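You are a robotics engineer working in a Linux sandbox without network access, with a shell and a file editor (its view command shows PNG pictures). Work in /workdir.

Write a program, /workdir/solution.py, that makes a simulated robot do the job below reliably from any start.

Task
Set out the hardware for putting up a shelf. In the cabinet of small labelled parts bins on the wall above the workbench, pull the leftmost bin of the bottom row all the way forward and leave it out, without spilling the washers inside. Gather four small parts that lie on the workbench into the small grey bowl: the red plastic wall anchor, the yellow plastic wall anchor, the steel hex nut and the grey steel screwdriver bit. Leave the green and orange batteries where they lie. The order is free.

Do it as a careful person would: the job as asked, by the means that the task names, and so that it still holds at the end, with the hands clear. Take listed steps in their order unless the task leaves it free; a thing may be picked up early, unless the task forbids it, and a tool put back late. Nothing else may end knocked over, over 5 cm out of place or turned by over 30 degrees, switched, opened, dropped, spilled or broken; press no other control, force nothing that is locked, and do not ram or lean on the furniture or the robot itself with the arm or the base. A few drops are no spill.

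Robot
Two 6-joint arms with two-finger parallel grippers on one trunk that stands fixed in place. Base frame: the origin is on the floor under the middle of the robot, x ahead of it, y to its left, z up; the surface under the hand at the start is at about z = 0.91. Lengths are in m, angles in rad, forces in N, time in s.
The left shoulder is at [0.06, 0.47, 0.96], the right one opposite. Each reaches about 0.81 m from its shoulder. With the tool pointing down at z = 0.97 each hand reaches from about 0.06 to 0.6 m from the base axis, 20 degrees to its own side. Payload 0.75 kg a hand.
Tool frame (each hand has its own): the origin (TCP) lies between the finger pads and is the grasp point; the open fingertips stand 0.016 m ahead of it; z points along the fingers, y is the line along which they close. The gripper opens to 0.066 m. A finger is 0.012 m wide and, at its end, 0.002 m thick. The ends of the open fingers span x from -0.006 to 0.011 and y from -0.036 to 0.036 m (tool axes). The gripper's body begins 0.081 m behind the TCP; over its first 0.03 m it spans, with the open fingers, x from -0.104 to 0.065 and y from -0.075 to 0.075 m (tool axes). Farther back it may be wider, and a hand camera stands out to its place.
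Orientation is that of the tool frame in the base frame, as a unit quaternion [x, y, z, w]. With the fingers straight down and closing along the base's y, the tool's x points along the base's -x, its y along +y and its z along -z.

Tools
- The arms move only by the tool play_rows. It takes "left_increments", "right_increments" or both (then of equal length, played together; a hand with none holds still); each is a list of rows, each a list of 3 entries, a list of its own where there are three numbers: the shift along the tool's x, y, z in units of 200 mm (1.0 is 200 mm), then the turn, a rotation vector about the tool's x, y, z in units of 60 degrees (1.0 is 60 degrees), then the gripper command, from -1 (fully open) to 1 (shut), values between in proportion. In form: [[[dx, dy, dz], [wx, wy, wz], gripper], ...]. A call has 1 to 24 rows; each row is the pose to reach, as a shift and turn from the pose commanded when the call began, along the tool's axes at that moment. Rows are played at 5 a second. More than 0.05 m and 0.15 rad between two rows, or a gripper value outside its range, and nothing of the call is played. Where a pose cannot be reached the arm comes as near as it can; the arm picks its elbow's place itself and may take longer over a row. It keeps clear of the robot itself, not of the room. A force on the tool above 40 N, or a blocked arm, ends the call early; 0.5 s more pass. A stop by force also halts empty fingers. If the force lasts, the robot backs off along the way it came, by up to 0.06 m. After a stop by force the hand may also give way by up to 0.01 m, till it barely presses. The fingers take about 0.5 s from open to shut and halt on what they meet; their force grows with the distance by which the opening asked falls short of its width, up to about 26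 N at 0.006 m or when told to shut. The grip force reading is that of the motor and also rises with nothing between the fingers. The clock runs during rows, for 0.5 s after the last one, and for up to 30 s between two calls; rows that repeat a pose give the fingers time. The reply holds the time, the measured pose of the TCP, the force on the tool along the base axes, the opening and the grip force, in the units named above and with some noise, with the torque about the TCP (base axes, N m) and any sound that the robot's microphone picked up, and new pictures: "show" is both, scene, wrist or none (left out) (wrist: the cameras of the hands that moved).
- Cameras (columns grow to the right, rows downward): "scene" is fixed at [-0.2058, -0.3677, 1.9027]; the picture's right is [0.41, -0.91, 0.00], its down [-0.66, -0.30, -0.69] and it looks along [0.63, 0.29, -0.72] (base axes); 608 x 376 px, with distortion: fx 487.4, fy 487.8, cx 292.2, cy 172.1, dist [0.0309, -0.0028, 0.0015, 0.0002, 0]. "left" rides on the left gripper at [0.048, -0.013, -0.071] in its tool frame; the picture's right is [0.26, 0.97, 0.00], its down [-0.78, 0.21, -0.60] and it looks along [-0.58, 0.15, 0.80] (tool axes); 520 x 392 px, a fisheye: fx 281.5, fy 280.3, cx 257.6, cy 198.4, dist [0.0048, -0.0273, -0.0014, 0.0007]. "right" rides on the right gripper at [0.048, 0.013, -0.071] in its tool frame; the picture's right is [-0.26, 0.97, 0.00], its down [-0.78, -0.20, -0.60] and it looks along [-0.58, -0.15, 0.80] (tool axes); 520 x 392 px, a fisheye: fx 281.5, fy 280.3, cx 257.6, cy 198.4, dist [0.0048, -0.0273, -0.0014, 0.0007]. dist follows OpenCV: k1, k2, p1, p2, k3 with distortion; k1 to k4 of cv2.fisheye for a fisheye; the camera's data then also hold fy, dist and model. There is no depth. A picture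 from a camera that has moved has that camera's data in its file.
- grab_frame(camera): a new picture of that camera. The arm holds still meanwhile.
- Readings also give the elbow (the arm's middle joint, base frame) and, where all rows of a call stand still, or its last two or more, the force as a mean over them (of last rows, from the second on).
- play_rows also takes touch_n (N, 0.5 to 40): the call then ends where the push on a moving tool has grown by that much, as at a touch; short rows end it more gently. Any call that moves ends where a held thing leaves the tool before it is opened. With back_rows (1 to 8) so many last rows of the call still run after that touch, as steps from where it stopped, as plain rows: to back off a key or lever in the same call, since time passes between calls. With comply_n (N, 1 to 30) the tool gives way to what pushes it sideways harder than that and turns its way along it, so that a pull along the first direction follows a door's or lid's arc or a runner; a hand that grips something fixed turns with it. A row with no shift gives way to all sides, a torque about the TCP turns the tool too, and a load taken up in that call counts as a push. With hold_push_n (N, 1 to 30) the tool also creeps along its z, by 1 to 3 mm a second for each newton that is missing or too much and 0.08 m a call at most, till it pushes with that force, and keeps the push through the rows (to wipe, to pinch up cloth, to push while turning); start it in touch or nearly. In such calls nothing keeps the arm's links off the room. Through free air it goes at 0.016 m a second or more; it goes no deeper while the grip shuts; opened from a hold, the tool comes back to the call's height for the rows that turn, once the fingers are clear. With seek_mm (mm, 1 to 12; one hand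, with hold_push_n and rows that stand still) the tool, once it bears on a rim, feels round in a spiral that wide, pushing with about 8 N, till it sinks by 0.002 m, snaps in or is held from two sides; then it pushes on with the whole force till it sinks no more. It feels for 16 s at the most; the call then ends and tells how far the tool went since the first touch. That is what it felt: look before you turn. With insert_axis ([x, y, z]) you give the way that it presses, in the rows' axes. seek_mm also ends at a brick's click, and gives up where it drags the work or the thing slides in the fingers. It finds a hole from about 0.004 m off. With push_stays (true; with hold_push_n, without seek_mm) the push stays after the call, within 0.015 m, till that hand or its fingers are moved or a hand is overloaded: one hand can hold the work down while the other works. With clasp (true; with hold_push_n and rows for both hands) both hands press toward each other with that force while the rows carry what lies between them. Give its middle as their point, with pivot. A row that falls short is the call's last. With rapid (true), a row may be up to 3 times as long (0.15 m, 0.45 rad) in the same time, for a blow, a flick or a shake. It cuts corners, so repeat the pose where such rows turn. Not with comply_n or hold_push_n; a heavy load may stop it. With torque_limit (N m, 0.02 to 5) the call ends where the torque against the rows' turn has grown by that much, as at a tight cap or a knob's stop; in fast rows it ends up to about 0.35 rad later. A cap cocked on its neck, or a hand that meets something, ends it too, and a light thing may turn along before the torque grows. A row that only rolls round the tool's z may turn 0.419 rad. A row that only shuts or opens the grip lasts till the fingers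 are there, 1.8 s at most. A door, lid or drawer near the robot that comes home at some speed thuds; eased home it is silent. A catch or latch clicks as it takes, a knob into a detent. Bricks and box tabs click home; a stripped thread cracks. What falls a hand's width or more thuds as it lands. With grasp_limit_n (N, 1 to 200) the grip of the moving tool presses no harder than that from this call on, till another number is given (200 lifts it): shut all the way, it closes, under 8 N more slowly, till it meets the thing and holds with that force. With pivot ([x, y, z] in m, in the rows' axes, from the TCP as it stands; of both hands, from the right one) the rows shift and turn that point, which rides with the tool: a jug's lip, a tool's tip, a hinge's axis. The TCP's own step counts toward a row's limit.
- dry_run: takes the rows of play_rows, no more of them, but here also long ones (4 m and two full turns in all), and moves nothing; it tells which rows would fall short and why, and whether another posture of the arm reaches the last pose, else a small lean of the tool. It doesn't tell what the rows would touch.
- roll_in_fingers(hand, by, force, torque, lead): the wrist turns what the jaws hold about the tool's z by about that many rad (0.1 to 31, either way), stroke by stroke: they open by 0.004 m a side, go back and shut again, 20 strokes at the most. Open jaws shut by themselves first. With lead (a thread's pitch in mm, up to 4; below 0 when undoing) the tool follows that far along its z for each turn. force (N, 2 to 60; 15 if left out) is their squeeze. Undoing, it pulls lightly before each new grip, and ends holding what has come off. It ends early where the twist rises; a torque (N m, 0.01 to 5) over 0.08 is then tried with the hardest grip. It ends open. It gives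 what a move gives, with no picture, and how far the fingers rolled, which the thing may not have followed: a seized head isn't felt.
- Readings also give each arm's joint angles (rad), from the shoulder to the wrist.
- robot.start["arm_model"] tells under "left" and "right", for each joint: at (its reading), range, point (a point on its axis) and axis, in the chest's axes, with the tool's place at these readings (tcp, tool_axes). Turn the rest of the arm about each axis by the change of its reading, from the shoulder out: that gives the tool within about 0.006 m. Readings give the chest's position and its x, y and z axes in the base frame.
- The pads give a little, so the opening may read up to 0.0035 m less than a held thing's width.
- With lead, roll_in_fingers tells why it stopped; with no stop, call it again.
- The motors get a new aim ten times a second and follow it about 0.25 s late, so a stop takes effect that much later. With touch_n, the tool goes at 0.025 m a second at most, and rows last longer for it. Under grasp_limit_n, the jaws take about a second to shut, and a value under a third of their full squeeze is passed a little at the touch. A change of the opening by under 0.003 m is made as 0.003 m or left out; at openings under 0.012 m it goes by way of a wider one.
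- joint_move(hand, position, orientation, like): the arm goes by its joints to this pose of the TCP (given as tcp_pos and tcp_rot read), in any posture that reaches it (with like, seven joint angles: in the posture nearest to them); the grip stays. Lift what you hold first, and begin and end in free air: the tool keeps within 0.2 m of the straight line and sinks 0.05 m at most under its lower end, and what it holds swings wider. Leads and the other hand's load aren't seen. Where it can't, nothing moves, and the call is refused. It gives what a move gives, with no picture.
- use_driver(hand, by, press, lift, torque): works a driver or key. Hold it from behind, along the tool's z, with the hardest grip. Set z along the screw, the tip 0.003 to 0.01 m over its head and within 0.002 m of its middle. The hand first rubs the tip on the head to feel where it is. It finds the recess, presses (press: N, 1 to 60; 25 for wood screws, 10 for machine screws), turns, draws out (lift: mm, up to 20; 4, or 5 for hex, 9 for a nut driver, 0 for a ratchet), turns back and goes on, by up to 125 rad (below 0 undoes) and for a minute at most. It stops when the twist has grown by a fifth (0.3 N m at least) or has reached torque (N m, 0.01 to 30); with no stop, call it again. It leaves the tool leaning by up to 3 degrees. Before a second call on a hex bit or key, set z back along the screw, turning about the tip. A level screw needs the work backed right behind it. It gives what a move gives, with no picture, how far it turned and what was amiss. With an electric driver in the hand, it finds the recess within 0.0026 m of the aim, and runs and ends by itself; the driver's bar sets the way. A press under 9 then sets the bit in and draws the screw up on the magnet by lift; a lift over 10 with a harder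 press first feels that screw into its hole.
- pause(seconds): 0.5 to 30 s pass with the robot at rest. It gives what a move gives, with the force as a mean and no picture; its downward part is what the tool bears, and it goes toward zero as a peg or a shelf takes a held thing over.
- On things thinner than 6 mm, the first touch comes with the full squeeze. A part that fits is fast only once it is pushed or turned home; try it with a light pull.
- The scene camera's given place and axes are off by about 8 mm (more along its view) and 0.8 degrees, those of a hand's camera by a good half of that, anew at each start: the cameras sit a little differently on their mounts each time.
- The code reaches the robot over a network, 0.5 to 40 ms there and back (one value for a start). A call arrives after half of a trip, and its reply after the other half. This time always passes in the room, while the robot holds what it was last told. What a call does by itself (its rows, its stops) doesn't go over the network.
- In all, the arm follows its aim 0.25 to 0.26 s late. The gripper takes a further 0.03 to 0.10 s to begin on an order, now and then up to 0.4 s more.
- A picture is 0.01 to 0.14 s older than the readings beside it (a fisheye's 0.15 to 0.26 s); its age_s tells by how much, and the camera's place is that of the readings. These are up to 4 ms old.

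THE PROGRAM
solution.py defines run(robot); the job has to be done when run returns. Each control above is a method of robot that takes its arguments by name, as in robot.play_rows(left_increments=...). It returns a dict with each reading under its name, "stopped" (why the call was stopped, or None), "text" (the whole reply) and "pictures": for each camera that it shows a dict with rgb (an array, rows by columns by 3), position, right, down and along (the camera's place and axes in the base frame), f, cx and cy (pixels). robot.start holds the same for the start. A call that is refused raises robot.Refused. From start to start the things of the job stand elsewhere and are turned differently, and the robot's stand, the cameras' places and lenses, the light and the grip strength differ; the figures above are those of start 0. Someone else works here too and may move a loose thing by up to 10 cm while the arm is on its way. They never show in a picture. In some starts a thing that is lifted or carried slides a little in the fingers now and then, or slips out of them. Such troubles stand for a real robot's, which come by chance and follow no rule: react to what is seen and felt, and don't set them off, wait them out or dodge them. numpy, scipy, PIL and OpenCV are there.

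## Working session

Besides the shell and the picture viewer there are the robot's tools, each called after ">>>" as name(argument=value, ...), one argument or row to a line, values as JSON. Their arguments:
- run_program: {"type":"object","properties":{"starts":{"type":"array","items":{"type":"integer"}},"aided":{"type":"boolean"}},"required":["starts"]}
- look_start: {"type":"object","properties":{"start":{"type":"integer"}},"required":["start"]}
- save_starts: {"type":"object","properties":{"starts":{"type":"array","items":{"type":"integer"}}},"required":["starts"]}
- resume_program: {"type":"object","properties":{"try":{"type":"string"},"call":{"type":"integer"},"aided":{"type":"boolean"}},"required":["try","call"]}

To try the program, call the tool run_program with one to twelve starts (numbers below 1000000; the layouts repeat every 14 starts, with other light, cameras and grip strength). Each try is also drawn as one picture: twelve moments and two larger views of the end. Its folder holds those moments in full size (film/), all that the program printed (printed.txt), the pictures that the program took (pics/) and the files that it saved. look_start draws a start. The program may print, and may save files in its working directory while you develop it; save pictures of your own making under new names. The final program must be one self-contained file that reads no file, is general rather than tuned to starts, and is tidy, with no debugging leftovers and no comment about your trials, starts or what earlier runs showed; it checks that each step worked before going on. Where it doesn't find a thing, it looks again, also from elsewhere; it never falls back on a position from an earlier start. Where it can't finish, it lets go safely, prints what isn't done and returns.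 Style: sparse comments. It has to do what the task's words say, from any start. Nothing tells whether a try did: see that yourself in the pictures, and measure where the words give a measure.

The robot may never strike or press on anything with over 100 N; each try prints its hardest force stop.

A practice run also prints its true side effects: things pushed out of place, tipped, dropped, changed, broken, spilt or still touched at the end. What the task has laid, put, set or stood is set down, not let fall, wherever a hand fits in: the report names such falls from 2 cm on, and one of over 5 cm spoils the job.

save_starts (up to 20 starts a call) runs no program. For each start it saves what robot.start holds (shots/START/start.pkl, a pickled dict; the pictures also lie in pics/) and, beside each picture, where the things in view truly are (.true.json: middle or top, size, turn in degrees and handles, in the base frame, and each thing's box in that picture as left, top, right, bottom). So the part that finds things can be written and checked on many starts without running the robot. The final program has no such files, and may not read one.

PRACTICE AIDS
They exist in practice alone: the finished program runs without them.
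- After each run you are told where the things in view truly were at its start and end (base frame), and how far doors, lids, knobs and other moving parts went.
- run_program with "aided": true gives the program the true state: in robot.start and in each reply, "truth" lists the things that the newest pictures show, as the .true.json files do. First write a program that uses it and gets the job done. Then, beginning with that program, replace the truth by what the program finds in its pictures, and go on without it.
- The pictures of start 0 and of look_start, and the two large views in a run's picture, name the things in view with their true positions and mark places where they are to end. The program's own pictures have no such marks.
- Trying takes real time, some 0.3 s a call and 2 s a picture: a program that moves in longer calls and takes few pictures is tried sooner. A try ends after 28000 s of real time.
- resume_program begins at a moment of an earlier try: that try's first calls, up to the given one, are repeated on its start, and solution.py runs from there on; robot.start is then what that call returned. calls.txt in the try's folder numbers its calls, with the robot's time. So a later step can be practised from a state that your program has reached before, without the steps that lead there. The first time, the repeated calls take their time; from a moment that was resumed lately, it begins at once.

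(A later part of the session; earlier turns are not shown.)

```bash
cd /workdir && cat dev/main.py | sed -n 420,1100p
```

```text
            self.go(short, attitude, step=step)
        for _ in range(3):
            self.go(target, attitude, step=step)
            if np.linalg.norm(target - self.position) < 0.002:
                break

    def lower(self, target, step=0.0015):
        """Sink towards the target till the tool bears on something."""
        pressed = 0.0
        while self.position[2] > target[2] and pressed < 1.1 * step:
            height = self.position[2]
            self.go(self.position + np.r_[np.clip(0.5 * (target - self.position)[:2], -0.001, 0.001), -step])
            pressed = max(0.0, pressed + 0.7 * step - (height - self.position[2]))

    def rise(self, height):
        """Go straight up, leaning further if the reach requires it."""
        for _ in range(3):
            if self.position[2] < height - 0.012:
                point = np.r_[self.position[:2], height]
                self.move(point, self.in_reach(point, self.attitude), step=0.015)

    def in_reach(self, point, rotation):
        return rotation if self.reaches(point, rotation) else self.facing(point, np.arctan2(*-rotation[1::-1, 0]))

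    def park(self):
        self.rise(HOVER)
        if not self.move(*self.home):
            self.move(*self.home)

    def grip(self, width):
        self.width = min(width, OPEN)
        self.play([self.sent] * 3)

    def picture(self):
        picture = self.robot.grab_frame(camera=self.side)["pictures"][self.side]
        return View(picture, self.position, self.rotation, self.opening)

    def look(self):
        return self.picture().mount(self.camera_shift)

    def look_from(self, stations):
        views = []
        for x, y, yaw in stations:
            point = np.array([x, y * self.sign, 1.14])
            self.move(point, self.facing(point, -yaw * self.sign), OPEN)
            views.append(self.picture())
        self.park()
        if self.camera_shift is None:
            self.camera_shift = camera_shift(views)
        return [view.mount(self.camera_shift) for view in views]


class Gathering:
    STATIONS = (((0.30, 0.45, 0), (0.29, 0.29, 0), (0.29, 0.13, 0.4)),
                ((0.38, 0.42, 0.2), (0.38, 0.26, 0.3), (0.36, 0.08, 0.7), (0.25, 0.04, 0.2), (0.24, 0.36, -0.2)))
    BOWL_LEAN, PICK_LEAN = np.radians(25.5), np.radians(40)

    def __init__(self, arms):
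        self.arms = arms
        self.bowl = None
        self.placed = set()

    def run(self):
        """Fetch what lies on the bench till a fresh look finds nothing left; gives what is missing."""
        stations, empty_looks = self.STATIONS[0], 0
        for _ in range(8):
            found = self.survey(stations)
            if not found and len(self.placed) == len(PARTS):
                break
            if found and self.bowl is not None:
                for name, places in found.items():
                    self.placed.discard(name)
                    self.fetch(name, places)
            else:
                empty_looks += 1
                if empty_looks > 2:
                    break
            stations = self.STATIONS[empty_looks % 2]
        return [name for name in PARTS if name not in self.placed]

    def survey(self, stations):
        views = [view for arm in self.arms for view in arm.look_from(stations)]
        bowls = [bowl for view in views for bowl in find_bowl(view, view.position + [0.1, 0, 0], 0.27)
                 if self.within_reach(bowl.xy)]
        self.bowl = max(bowls, key=lambda bowl: bowl.score).xy if bowls else None
        plans = [Plan(view, view.position + [0.12, 0, 0], 0.24, 0.00125) for view in views]
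        found = {}
        for name in PARTS:
            seen = [part for plan in plans for part in self.on_bench(plan, name, 0.75 if name in self.placed else 0.6)]
            for part in sorted(seen, key=lambda part: -part.score):
                if all(np.linalg.norm(part.xy - xy) > 0.05 for xy in found.get(name, [])):
                    found.setdefault(name, []).append(part.xy)
        return found

    def within_reach(self, xy):
        return min(arm.lean(np.r_[xy, BENCH + 0.07]) for arm in self.arms) < self.PICK_LEAN

    def on_bench(self, plan, name, least):
        return [part for part in find_parts(plan, name, least) if self.within_reach(part.xy)
                and (self.bowl is None or np.linalg.norm(part.xy - self.bowl) > 0.045)]

    def fetch(self, name, places):
        xy = places.pop(0)
        for _ in range(5):
            arm, direct = self.choose_arm(xy)
            for other in self.arms:
                if other is not arm and np.linalg.norm(other.position - other.home[0]) > 0.05:
                    other.park()
            try:
                spot = None if direct else self.handover_spot(arm)
                part, plan = self.hover(arm, name, xy)
                if part is None:
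                    if not places:
                        return
                    xy = places.pop(0)
                    continue
                xy = part.xy
                if self.choose_arm(xy) != (arm, direct) and np.linalg.norm(xy - plan.xy.mean((0, 1))) > 0.02:
                    continue
                self.pick(arm, name, part, plan)
                if direct and self.put_in_bowl(arm, name):
                    self.placed.add(name)
                    return
                xy = self.set_down(arm, spot)
            except StepFailed as trouble:
                print(f"{name}: {trouble}")
                xy = self.recover(arm, xy)

    def bowl_lean(self, arm):
        """The least lean with which the tool can be slid into the bowl along its own axis."""
        floor = np.r_[self.bowl, BENCH + 0.03]
        for lean in LEANS:
            rotation = arm.leaning(floor, lean)
            if arm.reaches(floor, rotation) and arm.reaches(backed(floor, rotation, CARRY - floor[2]), rotation):
                break
        return lean

    def choose_arm(self, xy):
        """The arm to pick with, and whether it also reaches into the bowl."""
        leans = {arm: arm.lean(np.r_[xy, BENCH + 0.07]) for arm in self.arms}
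        by_reach = sorted(self.arms, key=lambda arm: np.linalg.norm(xy - arm.shoulder[:2]))
        for arm in by_reach:
            if self.serves_bowl(arm) and leans[arm] <= max(np.radians(14), leans[by_reach[0]]):
                return arm, True
        return by_reach[0], False

    def serves_bowl(self, arm):
        return self.bowl_lean(arm) <= max(self.BOWL_LEAN, min(map(self.bowl_lean, self.arms)))

    def hover(self, arm, name, xy):
        point = np.r_[xy, HOVER]
        arm.rise(CARRY)
        arm.go(point, arm.facing(point), OPEN)
        view = arm.look()
        self.follow_bowl(view, 0.7)
        plan = Plan(view, xy, 0.17, 0.001)
        parts = self.on_bench(plan, name, 0.55)
        return (parts[0] if parts else None), plan

    def follow_bowl(self, view, least):
        bowls = find_bowl(view, self.bowl, 0.18)
        if bowls and bowls[0].score > least:
            self.bowl = bowls[0].xy
            return True
        return False

    def grasp_rotation(self, arm, kind, part, plan, gap):
        """The most upright grasp in reach that keeps the fingers off the bowl and other things."""
        period = np.pi / 3 if kind.length == kind.width else np.pi
        azimuth = arm.azimuth(part.xy)
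        yaws = azimuth + wrap(part.yaw - azimuth + period * np.arange(round(np.pi / period)), np.pi)
        outline = [(TIP_NEAR, KNEE), (TIP_FAR, SPINE), (TIP_FAR, FINGER[-1]), (TIP_NEAR, FINGER[6])]
        fingers = np.vstack([finger_points(along_edges(outline)[0], side, gap) for side in (-1, 1)]) - FINGERTIP
        a, b = beyond(plan.xy - part.xy, kind, part.yaw)
        clutter = blur(plan.taken * ((a > 0.003) | (b > 0.003)), 2)

        def cost(yaw, lean):
            rotation = pointing_down(yaw, lean)
            if not arm.reaches(np.r_[part.xy, BENCH + 0.05] - rotation @ FINGERTIP, rotation):
                return np.inf
            points = fingers @ rotation.T + np.r_[part.xy, 0]
            low = points[points[:, 2] < BOWL_HEIGHT + 0.005]
            in_bowl = max(0, BOWL_RADIUS + 0.006 - np.linalg.norm(low[:, :2] - self.bowl, axis=1).min())
            cells = np.clip(np.int32((low[:, :2] - plan.xy[0, 0]) / plan.pitch), 0, len(clutter) - 1)
            in_clutter = np.average(clutter[cells[:, 0], cells[:, 1]], weights=1 + 2 * (low[:, 2] < 0.018))
            return (6 * np.linalg.norm(lean) + 6 * abs(rotation[2, 1]) + 0.3 * abs(yaw - azimuth)
                    + 800 * in_bowl + 8 * in_clutter)

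        options = [(yaw, lean) for yaw in yaws for lean in offsets(0.7, 0.05).reshape(-1, 2)]
        return pointing_down(*min(options, key=lambda option: cost(*option)))

    def pick(self, arm, name, part, plan):
        kind = PARTS[name]
        gap = kind.width + 0.016
        rotation = self.grasp_rotation(arm, kind, part, plan, gap)
        tips = np.vstack([finger_points([TIP_NEAR, TIP_FAR], side, gap) for side in (-1, 1)])
        contact = BENCH - (tips @ rotation[2]).min()

        def above(xy, height):
            return np.r_[xy - (rotation @ (FINGERTIP - 0.004 * UP))[:2], contact + height]

        def sight(least):
            parts = find_parts(Plan(arm.look(), part.xy, 0.055, 0.0006), name, least)
            if not parts or np.linalg.norm(parts[0].xy - part.xy) > 0.02:
                raise StepFailed("not under the hand")
            turn = wrap(parts[0].yaw - part.yaw, np.pi / 3 if kind.length == kind.width else np.pi)
            if abs(turn) > 0.35:
                raise StepFailed("it has been turned")
            return parts[0]

        start = above(part.xy, 0.085)
        arm.go(start, arm.in_reach(start, rotation), gap)
        arm.go(above(part.xy, 0.05), rotation, step=0.012)
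        part = sight(0.35)
        arm.steer(above(part.xy, 0.022))
        part = sight(0.3)
        for _ in range(3):
            arm.steer(above(part.xy, 0.008), step=0.005)
            arm.lower(above(part.xy, -0.008))
            part = sight(0.2)
            off = np.abs((above(part.xy, 0) - arm.position) * [1, 1, 0] @ rotation)
            if off[0] < max(0.0035, kind.length / 6) and off[1] < 0.0055 and arm.position[2] < contact + 0.007:
                break
            arm.go(arm.position + 0.014 * UP, step=0.007)
        arm.grip(0)
        if not kind.held[0] < arm.opening < kind.held[1]:
            arm.grip(gap)
            raise StepFailed("the grasp missed")
        arm.rise(CARRY)
        self.check_held(arm)

    @staticmethod
    def check_held(arm):
        if arm.opening < 0.002:
            raise StepFailed("it slipped from the fingers")

    def put_in_bowl(self, arm, name):
        """False, with the part still held, if the bowl has gone beyond this arm's reach."""
        kind = PARTS[name]
        for _ in range(5):
            if not self.serves_bowl(arm):
                return False
            expected, rotation = self.bowl, arm.leaning(self.bowl, self.bowl_lean(arm))
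            depth = BENCH + BOWL_FLOOR + 0.006 + 0.003 * len(self.placed)
            offset = depth * UP - rotation @ (FINGERTIP - [0, kind.beside, 0])

            def inside(height):
                return backed(np.r_[self.bowl, 0] + offset, rotation, height)

            arm.go(inside(CARRY - offset[2]), rotation, step=0.025)
            self.check_held(arm)
            if not self.follow_bowl(arm.look(), 0.55):
                self.seek_bowl(arm)
                continue
            if np.linalg.norm(self.bowl - expected) > 0.025:
                continue
            expected = self.bowl
            arm.steer(inside(0.05), step=0.012)
            self.follow_bowl(arm.look(), 0.55)
            if np.linalg.norm(self.bowl - expected) > 0.015:
                arm.rise(CARRY)
                continue
            arm.steer(inside(0.014))
            arm.lower(inside(0), step=0.002)
            self.check_held(arm)
            arm.grip(arm.opening + 0.012)
            arm.move(backed(arm.position, rotation, CARRY - arm.position[2]), step=0.015)
            return True
        raise StepFailed("the bowl was not found")

    def seek_bowl(self, arm):
        for sideways in (0, -0.1, 0.1):
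            point = np.array([0.3, arm.sign * max(0.1, arm.sign * self.bowl[1] + sideways + 0.1), 1.12])
            arm.go(point, arm.facing(point))
            if self.follow_bowl(arm.look(), 0.55):
                return

    def handover_spot(self, arm):
        """A bare place on the bench that both arms reach."""
        point = np.array([0.33, 0.02 * arm.sign, HOVER + 0.03])
        arm.rise(CARRY)
        arm.go(point, arm.facing(point, -0.3 * arm.sign))
        plan = Plan(arm.look(), np.array([0.34, 0.0]), 0.16, 0.002)
        bare = np.uint8(blur(plan.free, 1) > 0.6) * (plan.distance(self.bowl) > BOWL_RADIUS + 0.02)
        room = np.minimum(cv2.distanceTransform(np.pad(bare, 1), cv2.DIST_L2, 5)[1:-1, 1:-1] * plan.pitch, 0.045)
        stretch = np.max([plan.distance(each.shoulder[:2]) for each in self.arms], axis=0)
        score = room - np.maximum(stretch - 0.56, 0) - 0.01 * stretch
        return plan.xy[np.unravel_index(score.argmax(), score.shape)]

    def set_down(self, arm, spot):
        spot = self.handover_spot(arm) if spot is None else spot
        rotation = arm.facing(np.r_[spot, BENCH + 0.06], -0.5 * arm.sign)
        place = np.r_[spot, BENCH] - rotation @ FINGERTIP
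        start = np.r_[place[:2], CARRY]
        arm.go(start, arm.facing(start, -0.5 * arm.sign), step=0.025)
        arm.go(place + 0.04 * UP, rotation, step=0.012)
        arm.steer(place + 0.012 * UP)
        arm.lower(place - 0.005 * UP)
        arm.grip(arm.opening + 0.014)
        arm.rise(CARRY)
        return spot

    def recover(self, arm, xy):
        """Free the hand after a failed step; gives the place to look for the part."""
        held = arm.width == 0
        arm.rise(CARRY)
        if held and arm.opening > 0.002:
            return self.set_down(arm, None)
        return arm.position[:2] if held else xy


class BinPull:
    LOOKING, TOOL = pointing_down(0, (np.radians(60), 0)), pointing_down(0, (np.radians(70), 0))

    def __init__(self, arms):
        self.arms = arms
        self.out = 0.0

    def run(self):
        for arm in self.arms:
            for y in (0.47, 0.58, 0.33, 0.18):
                try:
                    pose = self.look_for_cabinet(arm, y * arm.sign)
                    if pose is not None:
                        self.pull(arm, pose)
                except StepFailed as trouble:
                    print(f"bin: {trouble}")
                    self.let_go(arm)
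                if self.out > BIN_TRAVEL - 0.006:
                    arm.park()
                    return True
            arm.park()
        return False

    def look_for_cabinet(self, arm, y):
        for _ in range(3):
            arm.go(np.array([0.5, y, 1.19]), self.LOOKING, OPEN)
            pose = find_cabinet(arm.look())
            if pose is None or abs(pose[1] - 0.015 - y) < 0.02:
                return pose
            y = pose[1] - 0.015
            if not arm.reaches(np.array([0.5, y, 1.19]), self.LOOKING):
                return None
        return pose

    def to_tab(self, arm, pose, back, left=0.0):
        """Where the tool's reading must be for the fingertips to lie so far before the tab's root."""
        tips = arm.position + self.TOOL @ FINGERTIP
        now = Rot.from_rotvec(pose[3:]).inv().apply(tips - pose[:3])
        return arm.position + TAB_ROOT + [-back - self.out, left, 0] - now

    def pull(self, arm, pose):
        arm.go(self.to_tab(arm, pose, 0.11 - self.out, 0.012), self.TOOL, step=0.03)
        pose = fit_cabinet(arm.look(), pose)
        arm.steer(self.to_tab(arm, pose, 0.045, 0.006), step=0.012)
        pose = fit_cabinet(arm.look(), pose)
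        arm.grip(0.05)
        target = self.to_tab(arm, pose, 0.0065)
        arm.steer(target - [0.006, 0, 0])
        arm.move(target, step=0.003)
        arm.grip(0)
        if not 0.02 < arm.opening < 0.033:
            raise StepFailed("the tab is not between the fingers")
        self.out += self.draw(arm)
        self.let_go(arm)
        arm.look()

    def draw(self, arm):
        """Pull along the runners till the bin stops; gives the way that it came."""
        start, strain = arm.position, 0.0
        for _ in range(50):
            left = BIN_TRAVEL - self.out - (start - arm.position)[0]
            step = 0.012 if 0.02 < left < BIN_TRAVEL - 0.004 else 0.002
            before = arm.position
            moved = arm.move(np.r_[before[0] - step, (start + before)[1:] / 2], step=0.004)
            strain = max(0.0, strain + 0.6 * step - (before - arm.position)[0]) if moved else 0.0
            if arm.opening < 0.02 or strain > (0.0014 if left < 0.005 else 0.008):
                break
        return (start - arm.position)[0]

    def let_go(self, arm):
        arm.grip(0.05)
        arm.move(arm.position + [-0.03, 0, 0.003], step=0.008)
        arm.move(np.array([0.5, arm.position[1], 1.19]), self.LOOKING, OPEN, step=0.02)


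def run(robot):
    arms = [Arm(robot, side) for side in ("right", "left")]
    missing = Gathering(arms).run()
    pulled = BinPull(arms).run()
    for name in missing:
        print(f"Not done: the {name} is not known to be in the bowl.")
    if not pulled:
        print("Not done: the bin is not pulled all the way out.")
    if pulled and not missing:
        print("Done: the four parts are in the bowl and the bin is out.")
```

```bash
cd /workdir && cat dev/debug.py build.sh && ls runs
```

```text
import pickle as _pk, sys as _sys, time as _tm, traceback as _tb
np.set_printoptions(precision=4, suppress=True, linewidth=200)
_F = open('log.txt', 'w'); _P = []; _N = [0]
def _log(*a): print(*a, file=_F, flush=True)
def _who():
    f = _sys._getframe(2); n = []
    while f and len(n) < 3:
        if f.f_code.co_name not in ('go', 'move', '_w', '<listcomp>', 'look'): n.append(f.f_code.co_name)
        f = f.f_back
    return '<'.join(n[:2])
_move, _picture, _run = Arm.play, Arm.picture, run
class _R:
    def __init__(s, r): s.r = r; s.start = r.start; s.Refused = r.Refused; s.last = r.start
    def play_rows(s, **k): _N[0] += 1; s.last = s.r.play_rows(**k); return s.last
    def grab_frame(s, **k): _N[0] += 1; s.pic = s.r.grab_frame(**k); return s.pic
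def _m(s, *a, **k):
    ok = _move(s, *a, **k); L = s.robot.last
    _log(_N[0], s.side[0], _who(), 't%.0f' % L['time_s'], (s.position * 1000).round(1), 'e', ((s.position - getattr(s, '_t', s.position)) * 1000).round(1), 'lag', np.degrees(s.joints(s.position, s.rotation) - s.joints(*s.sent)).round(1), 'F', np.round(L[s.side + '_contact_force']).astype(int), 'op', s.opening,
         '' if ok else 'STOP ' + str(L['stopped'])[:150] + str([l for l in L['text'].split('\n') if 'reach' in l])[:200], *[l[:100] for l in L['text'].split('\n') if 'sound' in l or 'microph' in l])
    return ok
def _p(s):
    v = _picture(s)
    _P.append(dict(tag=_who(), cam=s.side, pic=s.robot.pic['pictures'][s.side], truth=s.robot.pic.get('truth'), pose=(s.position, s.rotation, s.opening), shift=s.camera_shift))
    _log(_N[0], 'PIC', len(_P) - 1, _who()); return v
_mv = Arm.move
def _w(s, t, *a, **k):
    s._t = t; return _mv(s, t, *a, **k)
Arm.play, Arm.picture, Arm.move = _m, _p, _w
def _spy(name, show):
    f = globals()[name]
    def _w(*a, **k):
        r = f(*a, **k); t = show(r, *a)
        if t: _log('   ', name, t)
        return r
    globals()[name] = _w
_spy('find_parts', lambda r, p, n, l: r and n + ' ' + '; '.join('%.2f %s %.0f' % (s.score, (s.xy * 1000).round(1), np.degrees(s.yaw)) for s in r))
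_spy('find_bowl', lambda r, *a: r and '; '.join('%.2f %s' % (s.score, (s.xy * 1000).round(1)) for s in r))
_spy('camera_shift', lambda r, *a: str((r * 1000).round(1)))
_spy('find_cabinet', lambda r, *a: str(r))
_spy('fit_edges', lambda r, *a: '%s hit %.1f of %.1f' % (r[0], r[1].sum(), r[2].sum()))
_print = print
def print(*a, **k):
    _print(*a, **k)
    if 'file' not in k: _log('PRINT', *a)
def run(robot):
    try:
        _run(_R(robot))
    finally:
        _pk.dump(_P, open('log.pkl', 'wb'))
#!/bin/sh
if [ "$1" = clean ]; then cp dev/main.py solution.py; else cat dev/main.py dev/debug.py $1 > solution.py; fi
python3 -m pyflakes dev/main.py 2>/dev/null; python3 -m py_compile solution.py
002_start0
003_start0
004_start21
005_start1
005_start13
005_start17
005_start3
005_start6
005_start9
006_start13
006_start3
007_start13
007_start3
```

>>> run_program(
  starts=[3,13],
)

```text
start 3: the program ran to its end; ended at 248 s after 218 calls; force stops 0; side effects: none; picture: runs/008_start3/film.png
truly, at the start (base frame, m): grommets drawer middle [0.826, -0.424, 1.146], slid to 0.0 (shut 0.0, open 0.09); wall anchor middle [0.465, 0.106, 0.914], turned 135.0 degrees; small bowl middle [0.396, -0.022, 0.937], turned -1.0 degrees; wall anchor middle [0.445, 0.338, 0.914], turned 23.0 degrees; hex nut middle [0.379, -0.237, 0.914], turned 32.0 degrees; driver bit middle [0.274, -0.028, 0.914], turned 159.0 degrees; dehydrator dial middle [0.528, 0.63, 1.12], turned to 0.0 degrees (shut 0.0, open 120.0); middle bracket screw head middle [0.38, -0.66, 0.97], turned to 0.0 degrees (shut 0.0, open 360.0); empty can middle [0.635, -0.46, 0.975], turned 30.0 degrees; empty can middle [0.635, -0.37, 0.975], turned -110.0 degrees; spare drill battery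 middle [0.495, 0.18, 0.934], turned -85.0 degrees; AA battery middle [0.508, -0.181, 0.917], turned -16.0 degrees; recycling crate middle [0.68, -0.46, 0.97], turned -90.0 degrees; top drying tray middle [0.642, 0.73, 1.029], slid to 0.0 (shut 0.0, open 0.2)
truly, at the end (base frame, m): grommets drawer middle [0.736, -0.424, 1.146], slid to 0.09 (shut 0.0, open 0.09); wall anchor middle [0.391, -0.035, 0.925], turned 39.0 degrees; small bowl middle [0.396, -0.022, 0.937], turned -1.0 degrees; wall anchor middle [0.389, -0.015, 0.926], turned 44.0 degrees; hex nut middle [0.404, -0.026, 0.921], turned 81.0 degrees; driver bit middle [0.391, -0.019, 0.92], turned 141.0 degrees; dehydrator dial middle [0.528, 0.63, 1.12], turned to 0.0 degrees (shut 0.0, open 120.0); middle bracket screw head middle [0.38, -0.66, 0.97], turned to 0.0 degrees (shut 0.0, open 360.0); empty can middle [0.635, -0.46, 0.975], turned 30.0 degrees; empty can middle [0.635, -0.37, 0.975], turned -110.0 degrees; spare drill battery middle [0.496, 0.183, 0.934], turned -87.0 degrees; AA battery middle [0.508, -0.181, 0.917], turned -16.0 degrees; recycling crate middle [0.68, -0.46, 0.97], turned -90.0 degrees; flat washer middle [0.739, -0.424, 1.134], turned 180.0 degrees; top drying tray middle [0.642, 0.73, 1.029], slid to 0.0 (shut 0.0, open 0.2)
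truly, parts that move: grommets drawer slides from 0 (shut) to 90 (open) mm: 0 at the start, 0 to 90 on the way, 90 at the end; dehydrator dial turns from 0 (shut) to 120 (open) degrees: 0 at the start, 0 to 0 on the way, 0 at the end; middle bracket screw head turns from 0 (shut) to 360 (open) degrees: 0 at the start, 0 to 0 on the way, 0 at the end; top drying tray slides from 0 (shut) to 200 (open) mm: 0 at the start, 0 to 0 on the way, 0 at the end; paint cupboard drawer slides from 0 (shut) to 420 (open) mm: 0 at the start, 0 to 0 on the way, 0 at the end; test key slides from 0 (shut) to 2 (open) mm: -0 at the start, -0 to -0 on the way, -0 at the end; left bracket screw head turns from 0 (shut) to 360 (open) degrees: 0 at the start, 0 to 0 on the way, 0 at the end; left bracket screw slides from 0 (shut) to 16 (open) mm: 0 at the start, 0 to 0 on the way, 0 at the end
Done: the four parts are in the bowl and the bin is out.

start 13: the program ran to its end; ended at 372 s after 313 calls; force stops 1, the hardest at 40 N; side effects: none; picture: runs/008_start13/film.png
truly, at the start (base frame, m): grommets drawer middle [0.826, -0.574, 1.146], slid to 0.0 (shut 0.0, open 0.09); wall anchor middle [0.372, -0.007, 0.914], turned -94.0 degrees; small bowl middle [0.376, -0.16, 0.937], turned 167.0 degrees; wall anchor middle [0.353, 0.219, 0.914], turned -55.0 degrees; hex nut middle [0.357, -0.287, 0.914], turned 117.0 degrees; driver bit middle [0.411, -0.269, 0.914], turned 138.0 degrees; dehydrator dial middle [0.528, 0.48, 1.12], turned to 0.0 degrees (shut 0.0, open 120.0); left bracket screw head middle [0.38, -0.75, 0.97], turned to 0.0 degrees (shut 0.0, open 360.0); AA battery middle [0.471, -0.28, 0.917], turned -66.0 degrees; top drying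 tray middle [0.642, 0.58, 1.029], slid to 0.0 (shut 0.0, open 0.2); empty can middle [0.635, -0.52, 0.975], turned -110.0 degrees; AA battery middle [0.519, -0.241, 0.917], turned 147.0 degrees; middle drying tray middle [0.642, 0.58, 0.967], slid to 0.0 (shut 0.0, open 0.2); empty can middle [0.635, -0.61, 0.975], turned 30.0 degrees; food dehydrator middle [0.685, 0.58, 1.01], turned -90.0 degrees; bottom drying tray middle [0.642, 0.58, 0.905], slid to 0.0 (shut 0.0, open 0.2)
truly, at the end (base frame, m): grommets drawer middle [0.826, -0.574, 1.146], slid to -0.0 (shut 0.0, open 0.09); wall anchor middle [0.376, -0.162, 0.929], turned -40.0 degrees; small bowl middle [0.376, -0.16, 0.937], turned 167.0 degrees; wall anchor middle [0.369, -0.154, 0.921], turned 141.0 degrees; hex nut middle [0.382, -0.163, 0.921], turned 134.0 degrees; driver bit middle [0.361, -0.148, 0.92], turned 142.0 degrees; dehydrator dial middle [0.528, 0.48, 1.12], turned to 0.0 degrees (shut 0.0, open 120.0); AA battery middle [0.471, -0.28, 0.917], turned -66.0 degrees; top drying tray middle [0.642, 0.58, 1.029], slid to 0.0 (shut 0.0, open 0.2); empty can middle [0.635, -0.52, 0.975], turned -110.0 degrees; AA battery middle [0.519, -0.241, 0.917], turned 147.0 degrees; middle drying tray middle [0.642, 0.58, 0.967], slid to 0.0 (shut 0.0, open 0.2); empty can middle [0.635, -0.61, 0.975], turned 30.0 degrees; food dehydrator middle [0.685, 0.58, 1.01], turned -90.0 degrees; bottom drying tray middle [0.642, 0.58, 0.905], slid to 0.0 (shut 0.0, open 0.2); AA battery middle [0.543, -0.192, 0.917], turned 43.0 degrees
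truly, parts that move: grommets drawer slides from 0 (shut) to 90 (open) mm: 0 at the start, 0 to 0 on the way, -0 at the end; dehydrator dial turns from 0 (shut) to 120 (open) degrees: 0 at the start, 0 to 0 on the way, 0 at the end; left bracket screw head turns from 0 (shut) to 360 (open) degrees: 0 at the start, 0 to 0 on the way, 0 at the end; top drying tray slides from 0 (shut) to 200 (open) mm: 0 at the start, 0 to 0 on the way, 0 at the end; middle drying tray slides from 0 (shut) to 200 (open) mm: 0 at the start, 0 to 0 on the way, 0 at the end; bottom drying tray slides from 0 (shut) to 200 (open) mm: 0 at the start, 0 to 0 on the way, 0 at the end; middle bracket screw head turns from 0 (shut) to 360 (open) degrees: 0 at the start, 0 to 0 on the way, 0 at the end; test key slides from 0 (shut) to 2 (open) mm: -0 at the start, -0 to -0 on the way, -0 at the end
bin: the tab is not between the fingers
bin: the tab is not between the fingers
Not done: the bin is not pulled all the way out.
```

```bash
cd /workdir && grep -n -E "look_for_cab|pull|draw|let_go|find_cabinet|PRINT|STOP" runs/008_start13/log.txt | cut -c1-170 | head -60
```

```text
321:262 r look_for_cabinet<run t305 [ 495.8 -466.7 1189.7] e [-4.2  3.3 -0.3] lag [0.3 0.6 0.4] F [-1  2  6] op 0.066 
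322:263 PIC 61 look_for_cabinet<run
323:    find_cabinet [ 0.7758 -0.5417  1.1204  0.0436  0.      0.    ]
324:264 r look_for_cabinet<run t308 [ 498.9 -558.4 1191.2] e [-1.1 -1.7  1.2] lag [ 0.1  0.8 -0.4] F [-10   4  -9] op 0.066 
325:265 PIC 62 look_for_cabinet<run
326:    find_cabinet [ 0.7789 -0.5497  1.1285  0.0436  0.      0.    ]
327:266 r pull<run t310 [ 654.7 -576.1 1145.3] e [-0.5 -0.1 -4.6] lag [-0.3  0.6 -0.7] F [-14   4  -3] op 0.066 
328:267 PIC 63 pull<run
330:268 r steer<pull t312 [ 712.4 -572.5 1150.2] e [2.8 0.6 1.6] lag [-0.3  0.2 -0.3] F [-19   5  -7] op 0.066 
331:269 r steer<pull t313 [ 715.4 -572.8 1150.3] e [0.8 0.  1.4] lag [-0.2  0.   0. ] F [-20   5  -6] op 0.066 
332:270 PIC 64 pull<run
334:271 r grip<pull t314 [ 716.  -572.8 1150.8] e [1.4 0.  1.9] lag [-0.2  0.   0. ] F [-5  1  2] op 0.0499 
335:272 r steer<pull t315 [ 740.8 -577.2 1148.7] e [ 2.2 -0.2 -1.2] lag [-0.1 -0.5  0.8] F [-23   5  -7] op 0.0499 
336:273 r steer<pull t316 [ 745.9 -578.3 1150. ] e [ 2.4 -0.4  0.3] lag [-0.1 -0.5  0.8] F [-24   6  -8] op 0.0499 
337:274 r steer<pull t317 [ 745.2 -577.4 1148.4] e [ 1.7  0.5 -1.3] lag [-0.1 -2.6  2. ] F [16 -4  2] op 0.0499 
338:275 r steer<pull t318 [ 744.  -578.4 1138.1] e [  0.5  -0.5 -11.6] lag [ 0.1 -3.   1.3] F [29 -8  6] op 0.0499 
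339:276 r pull<run t320 [ 753.5 -582.2 1156.1] e [ 4.  -4.3  6.4] lag [-0.2 -0.6  1.1] F [-29   6 -10] op 0.0499 
340:277 r grip<pull t322 [ 753.9 -574.5 1156.6] e [4.4 3.4 6.9] lag [0. 0. 0.] F [-5  1  0] op 0.0 STOP stopped in row 1 (right hand): the force on the tool passed its li
341:PRINT bin: the tab is not between the fingers
342:278 r grip<let_go t323 [ 754.  -554.6 1156.1] e [ 4.5 23.3  6.4] lag [ 1.5  0.4 -0.3] F [-17   7  -1] op 0.0474 
343:279 r let_go<run t325 [ 721.4 -576.6 1164.7] e [ -2.6 -22.    5.6] lag [ 0.1 -1.6  0. ] F [25 -6  6] op 0.0499 
344:280 r let_go<run t328 [ 493.6 -570.5 1196.5] e [-6.4  6.1  6.5] lag [-0.1 -0.1 -1. ] F [13 -3  5] op 0.0657 
345:281 r look_for_cabinet<run t328 [ 491.1 -576.8 1196.6] e [-8.9  3.2  6.6] lag [-0.1  1.9 -1.5] F [-6  5 -5] op 0.0657 
346:282 PIC 65 look_for_cabinet<run
347:    find_cabinet [ 0.7711 -0.5438  1.129   0.0436  0.      0.    ]
348:283 r look_for_cabinet<run t330 [ 496.4 -556.6 1178. ] e [ -3.6   2.2 -12. ] lag [-0.4  1.8 -0.5] F [-2 -2  5] op 0.0657 
349:284 PIC 66 look_for_cabinet<run
350:    find_cabinet [ 0.7764 -0.5364  1.1278  0.0436  0.      0.    ]
351:285 r pull<run t333 [ 655.5 -560.8 1141.5] e [ 2.8  1.4 -7.2] lag [-0.1  1.2 -0.7] F [-14   4  -3] op 0.0657 
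352:286 PIC 67 pull<run
354:287 r steer<pull t334 [ 710.7 -572.4 1151.2] e [ 2.4 -2.   3.1] lag [-0.1  1.  -0.6] F [-19   4  -6] op 0.0657 
355:288 r steer<pull t335 [ 713.6 -571.  1149.4] e [0.4 0.3 0.6] lag [-0.2  0.9 -0.2] F [-19   6  -7] op 0.0657 
356:289 PIC 68 pull<run
358:290 r grip<pull t336 [ 714.  -571.1 1150.2] e [0.8 0.2 1.4] lag [-0.1  0.9 -0.2] F [-6  1  2] op 0.0499 
359:291 r steer<pull t338 [ 736.1 -575.6 1147.9] e [-0.7  1.3 -1.1] lag [-0.1  1.1 -1.1] F [-22   6  -7] op 0.0499 
360:292 r steer<pull t338 [ 742.6 -576.9 1151.2] e [1.  1.2 2.4] lag [ 0.2  0.8 -0.2] F [-23   6  -8] op 0.0499 
361:293 r steer<pull t339 [ 740.2 -579.3 1150. ] e [-1.4 -1.2  1.2] lag [ 0.1 -1.7  0.2] F [28 -7  6] op 0.0499 
362:294 r steer<pull t340 [ 741.3 -576.2 1149.1] e [-0.3  1.9  0.3] lag [ 0.   0.5 -0.9] F [-8  1 -2] op 0.0499 
363:295 r pull<run t341 [ 745.7 -577.1 1157.6] e [-1.9  1.   8.8] lag [ 0.1  1.1 -0.9] F [-23   6  -8] op 0.0499 
364:296 r grip<pull t343 [ 746.5 -577.  1158. ] e [-1.1  1.1  9.2] lag [ 0.   0.9 -0.5] F [-11   3  -3] op 0.0 
365:PRINT bin: the tab is not between the fingers
366:297 r grip<let_go t344 [ 746.3 -578.4 1159.1] e [-1.3 -0.3 10.3] lag [ 0.   1.  -0.4] F [-9  3 -1] op 0.0499 
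367:298 r let_go<run t345 [ 713.6 -576.  1164. ] e [-2.7  2.4  1.9] lag [ 0.2 -1.6  0.8] F [25 -6  7] op 0.0499 
368:299 r let_go<run t348 [ 493.8 -575.5 1194.1] e [-6.2  0.5  4.1] lag [-0.2 -0.5  0. ] F [13 -4  4] op 0.066 
369:300 r look_for_cabinet<run t351 [ 494.2 -328.8 1195. ] e [-5.8  1.2  5. ] lag [ 0.4  1.2 -0.7] F [-9 -6 -7] op 0.066 
370:301 PIC 69 look_for_cabinet<run
371:    find_cabinet None
372:302 r look_for_cabinet<run t353 [ 494.9 -175.8 1187.4] e [-5.1  4.2 -2.6] lag [ 0.7  1.  -0.5] F [ -9 -12  -8] op 0.066 
373:303 PIC 70 look_for_cabinet<run
374:    find_cabinet None
376:305 l look_for_cabinet<run t360 [ 496.3  470.9 1191.9] e [-3.7  0.9  1.9] lag [0.  0.6 0.6] F [1 2 7] op 0.066 
377:306 PIC 71 look_for_cabinet<run
378:    find_cabinet None
379:307 l look_for_cabinet<run t363 [ 498.9  579.1 1189. ] e [-1.1 -0.9 -1. ] lag [-0.3  0.9 -0.9] F [-12  -6 -10] op 0.066 
380:308 PIC 72 look_for_cabinet<run
381:    find_cabinet None
382:309 l look_for_cabinet<run t366 [ 498.5  328.6 1192.8] e [-1.5 -1.4  2.8] lag [-0.3  0.5 -0.5] F [-10   7 -10] op 0.066 
383:310 PIC 73 look_for_cabinet<run
384:    find_cabinet None
385:311 l look_for_cabinet<run t368 [ 499.3  178.3 1186.3] e [-0.7 -1.7 -3.7] lag [-0.2  0.5 -1.1] F [-10  14  -9] op 0.066 
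```

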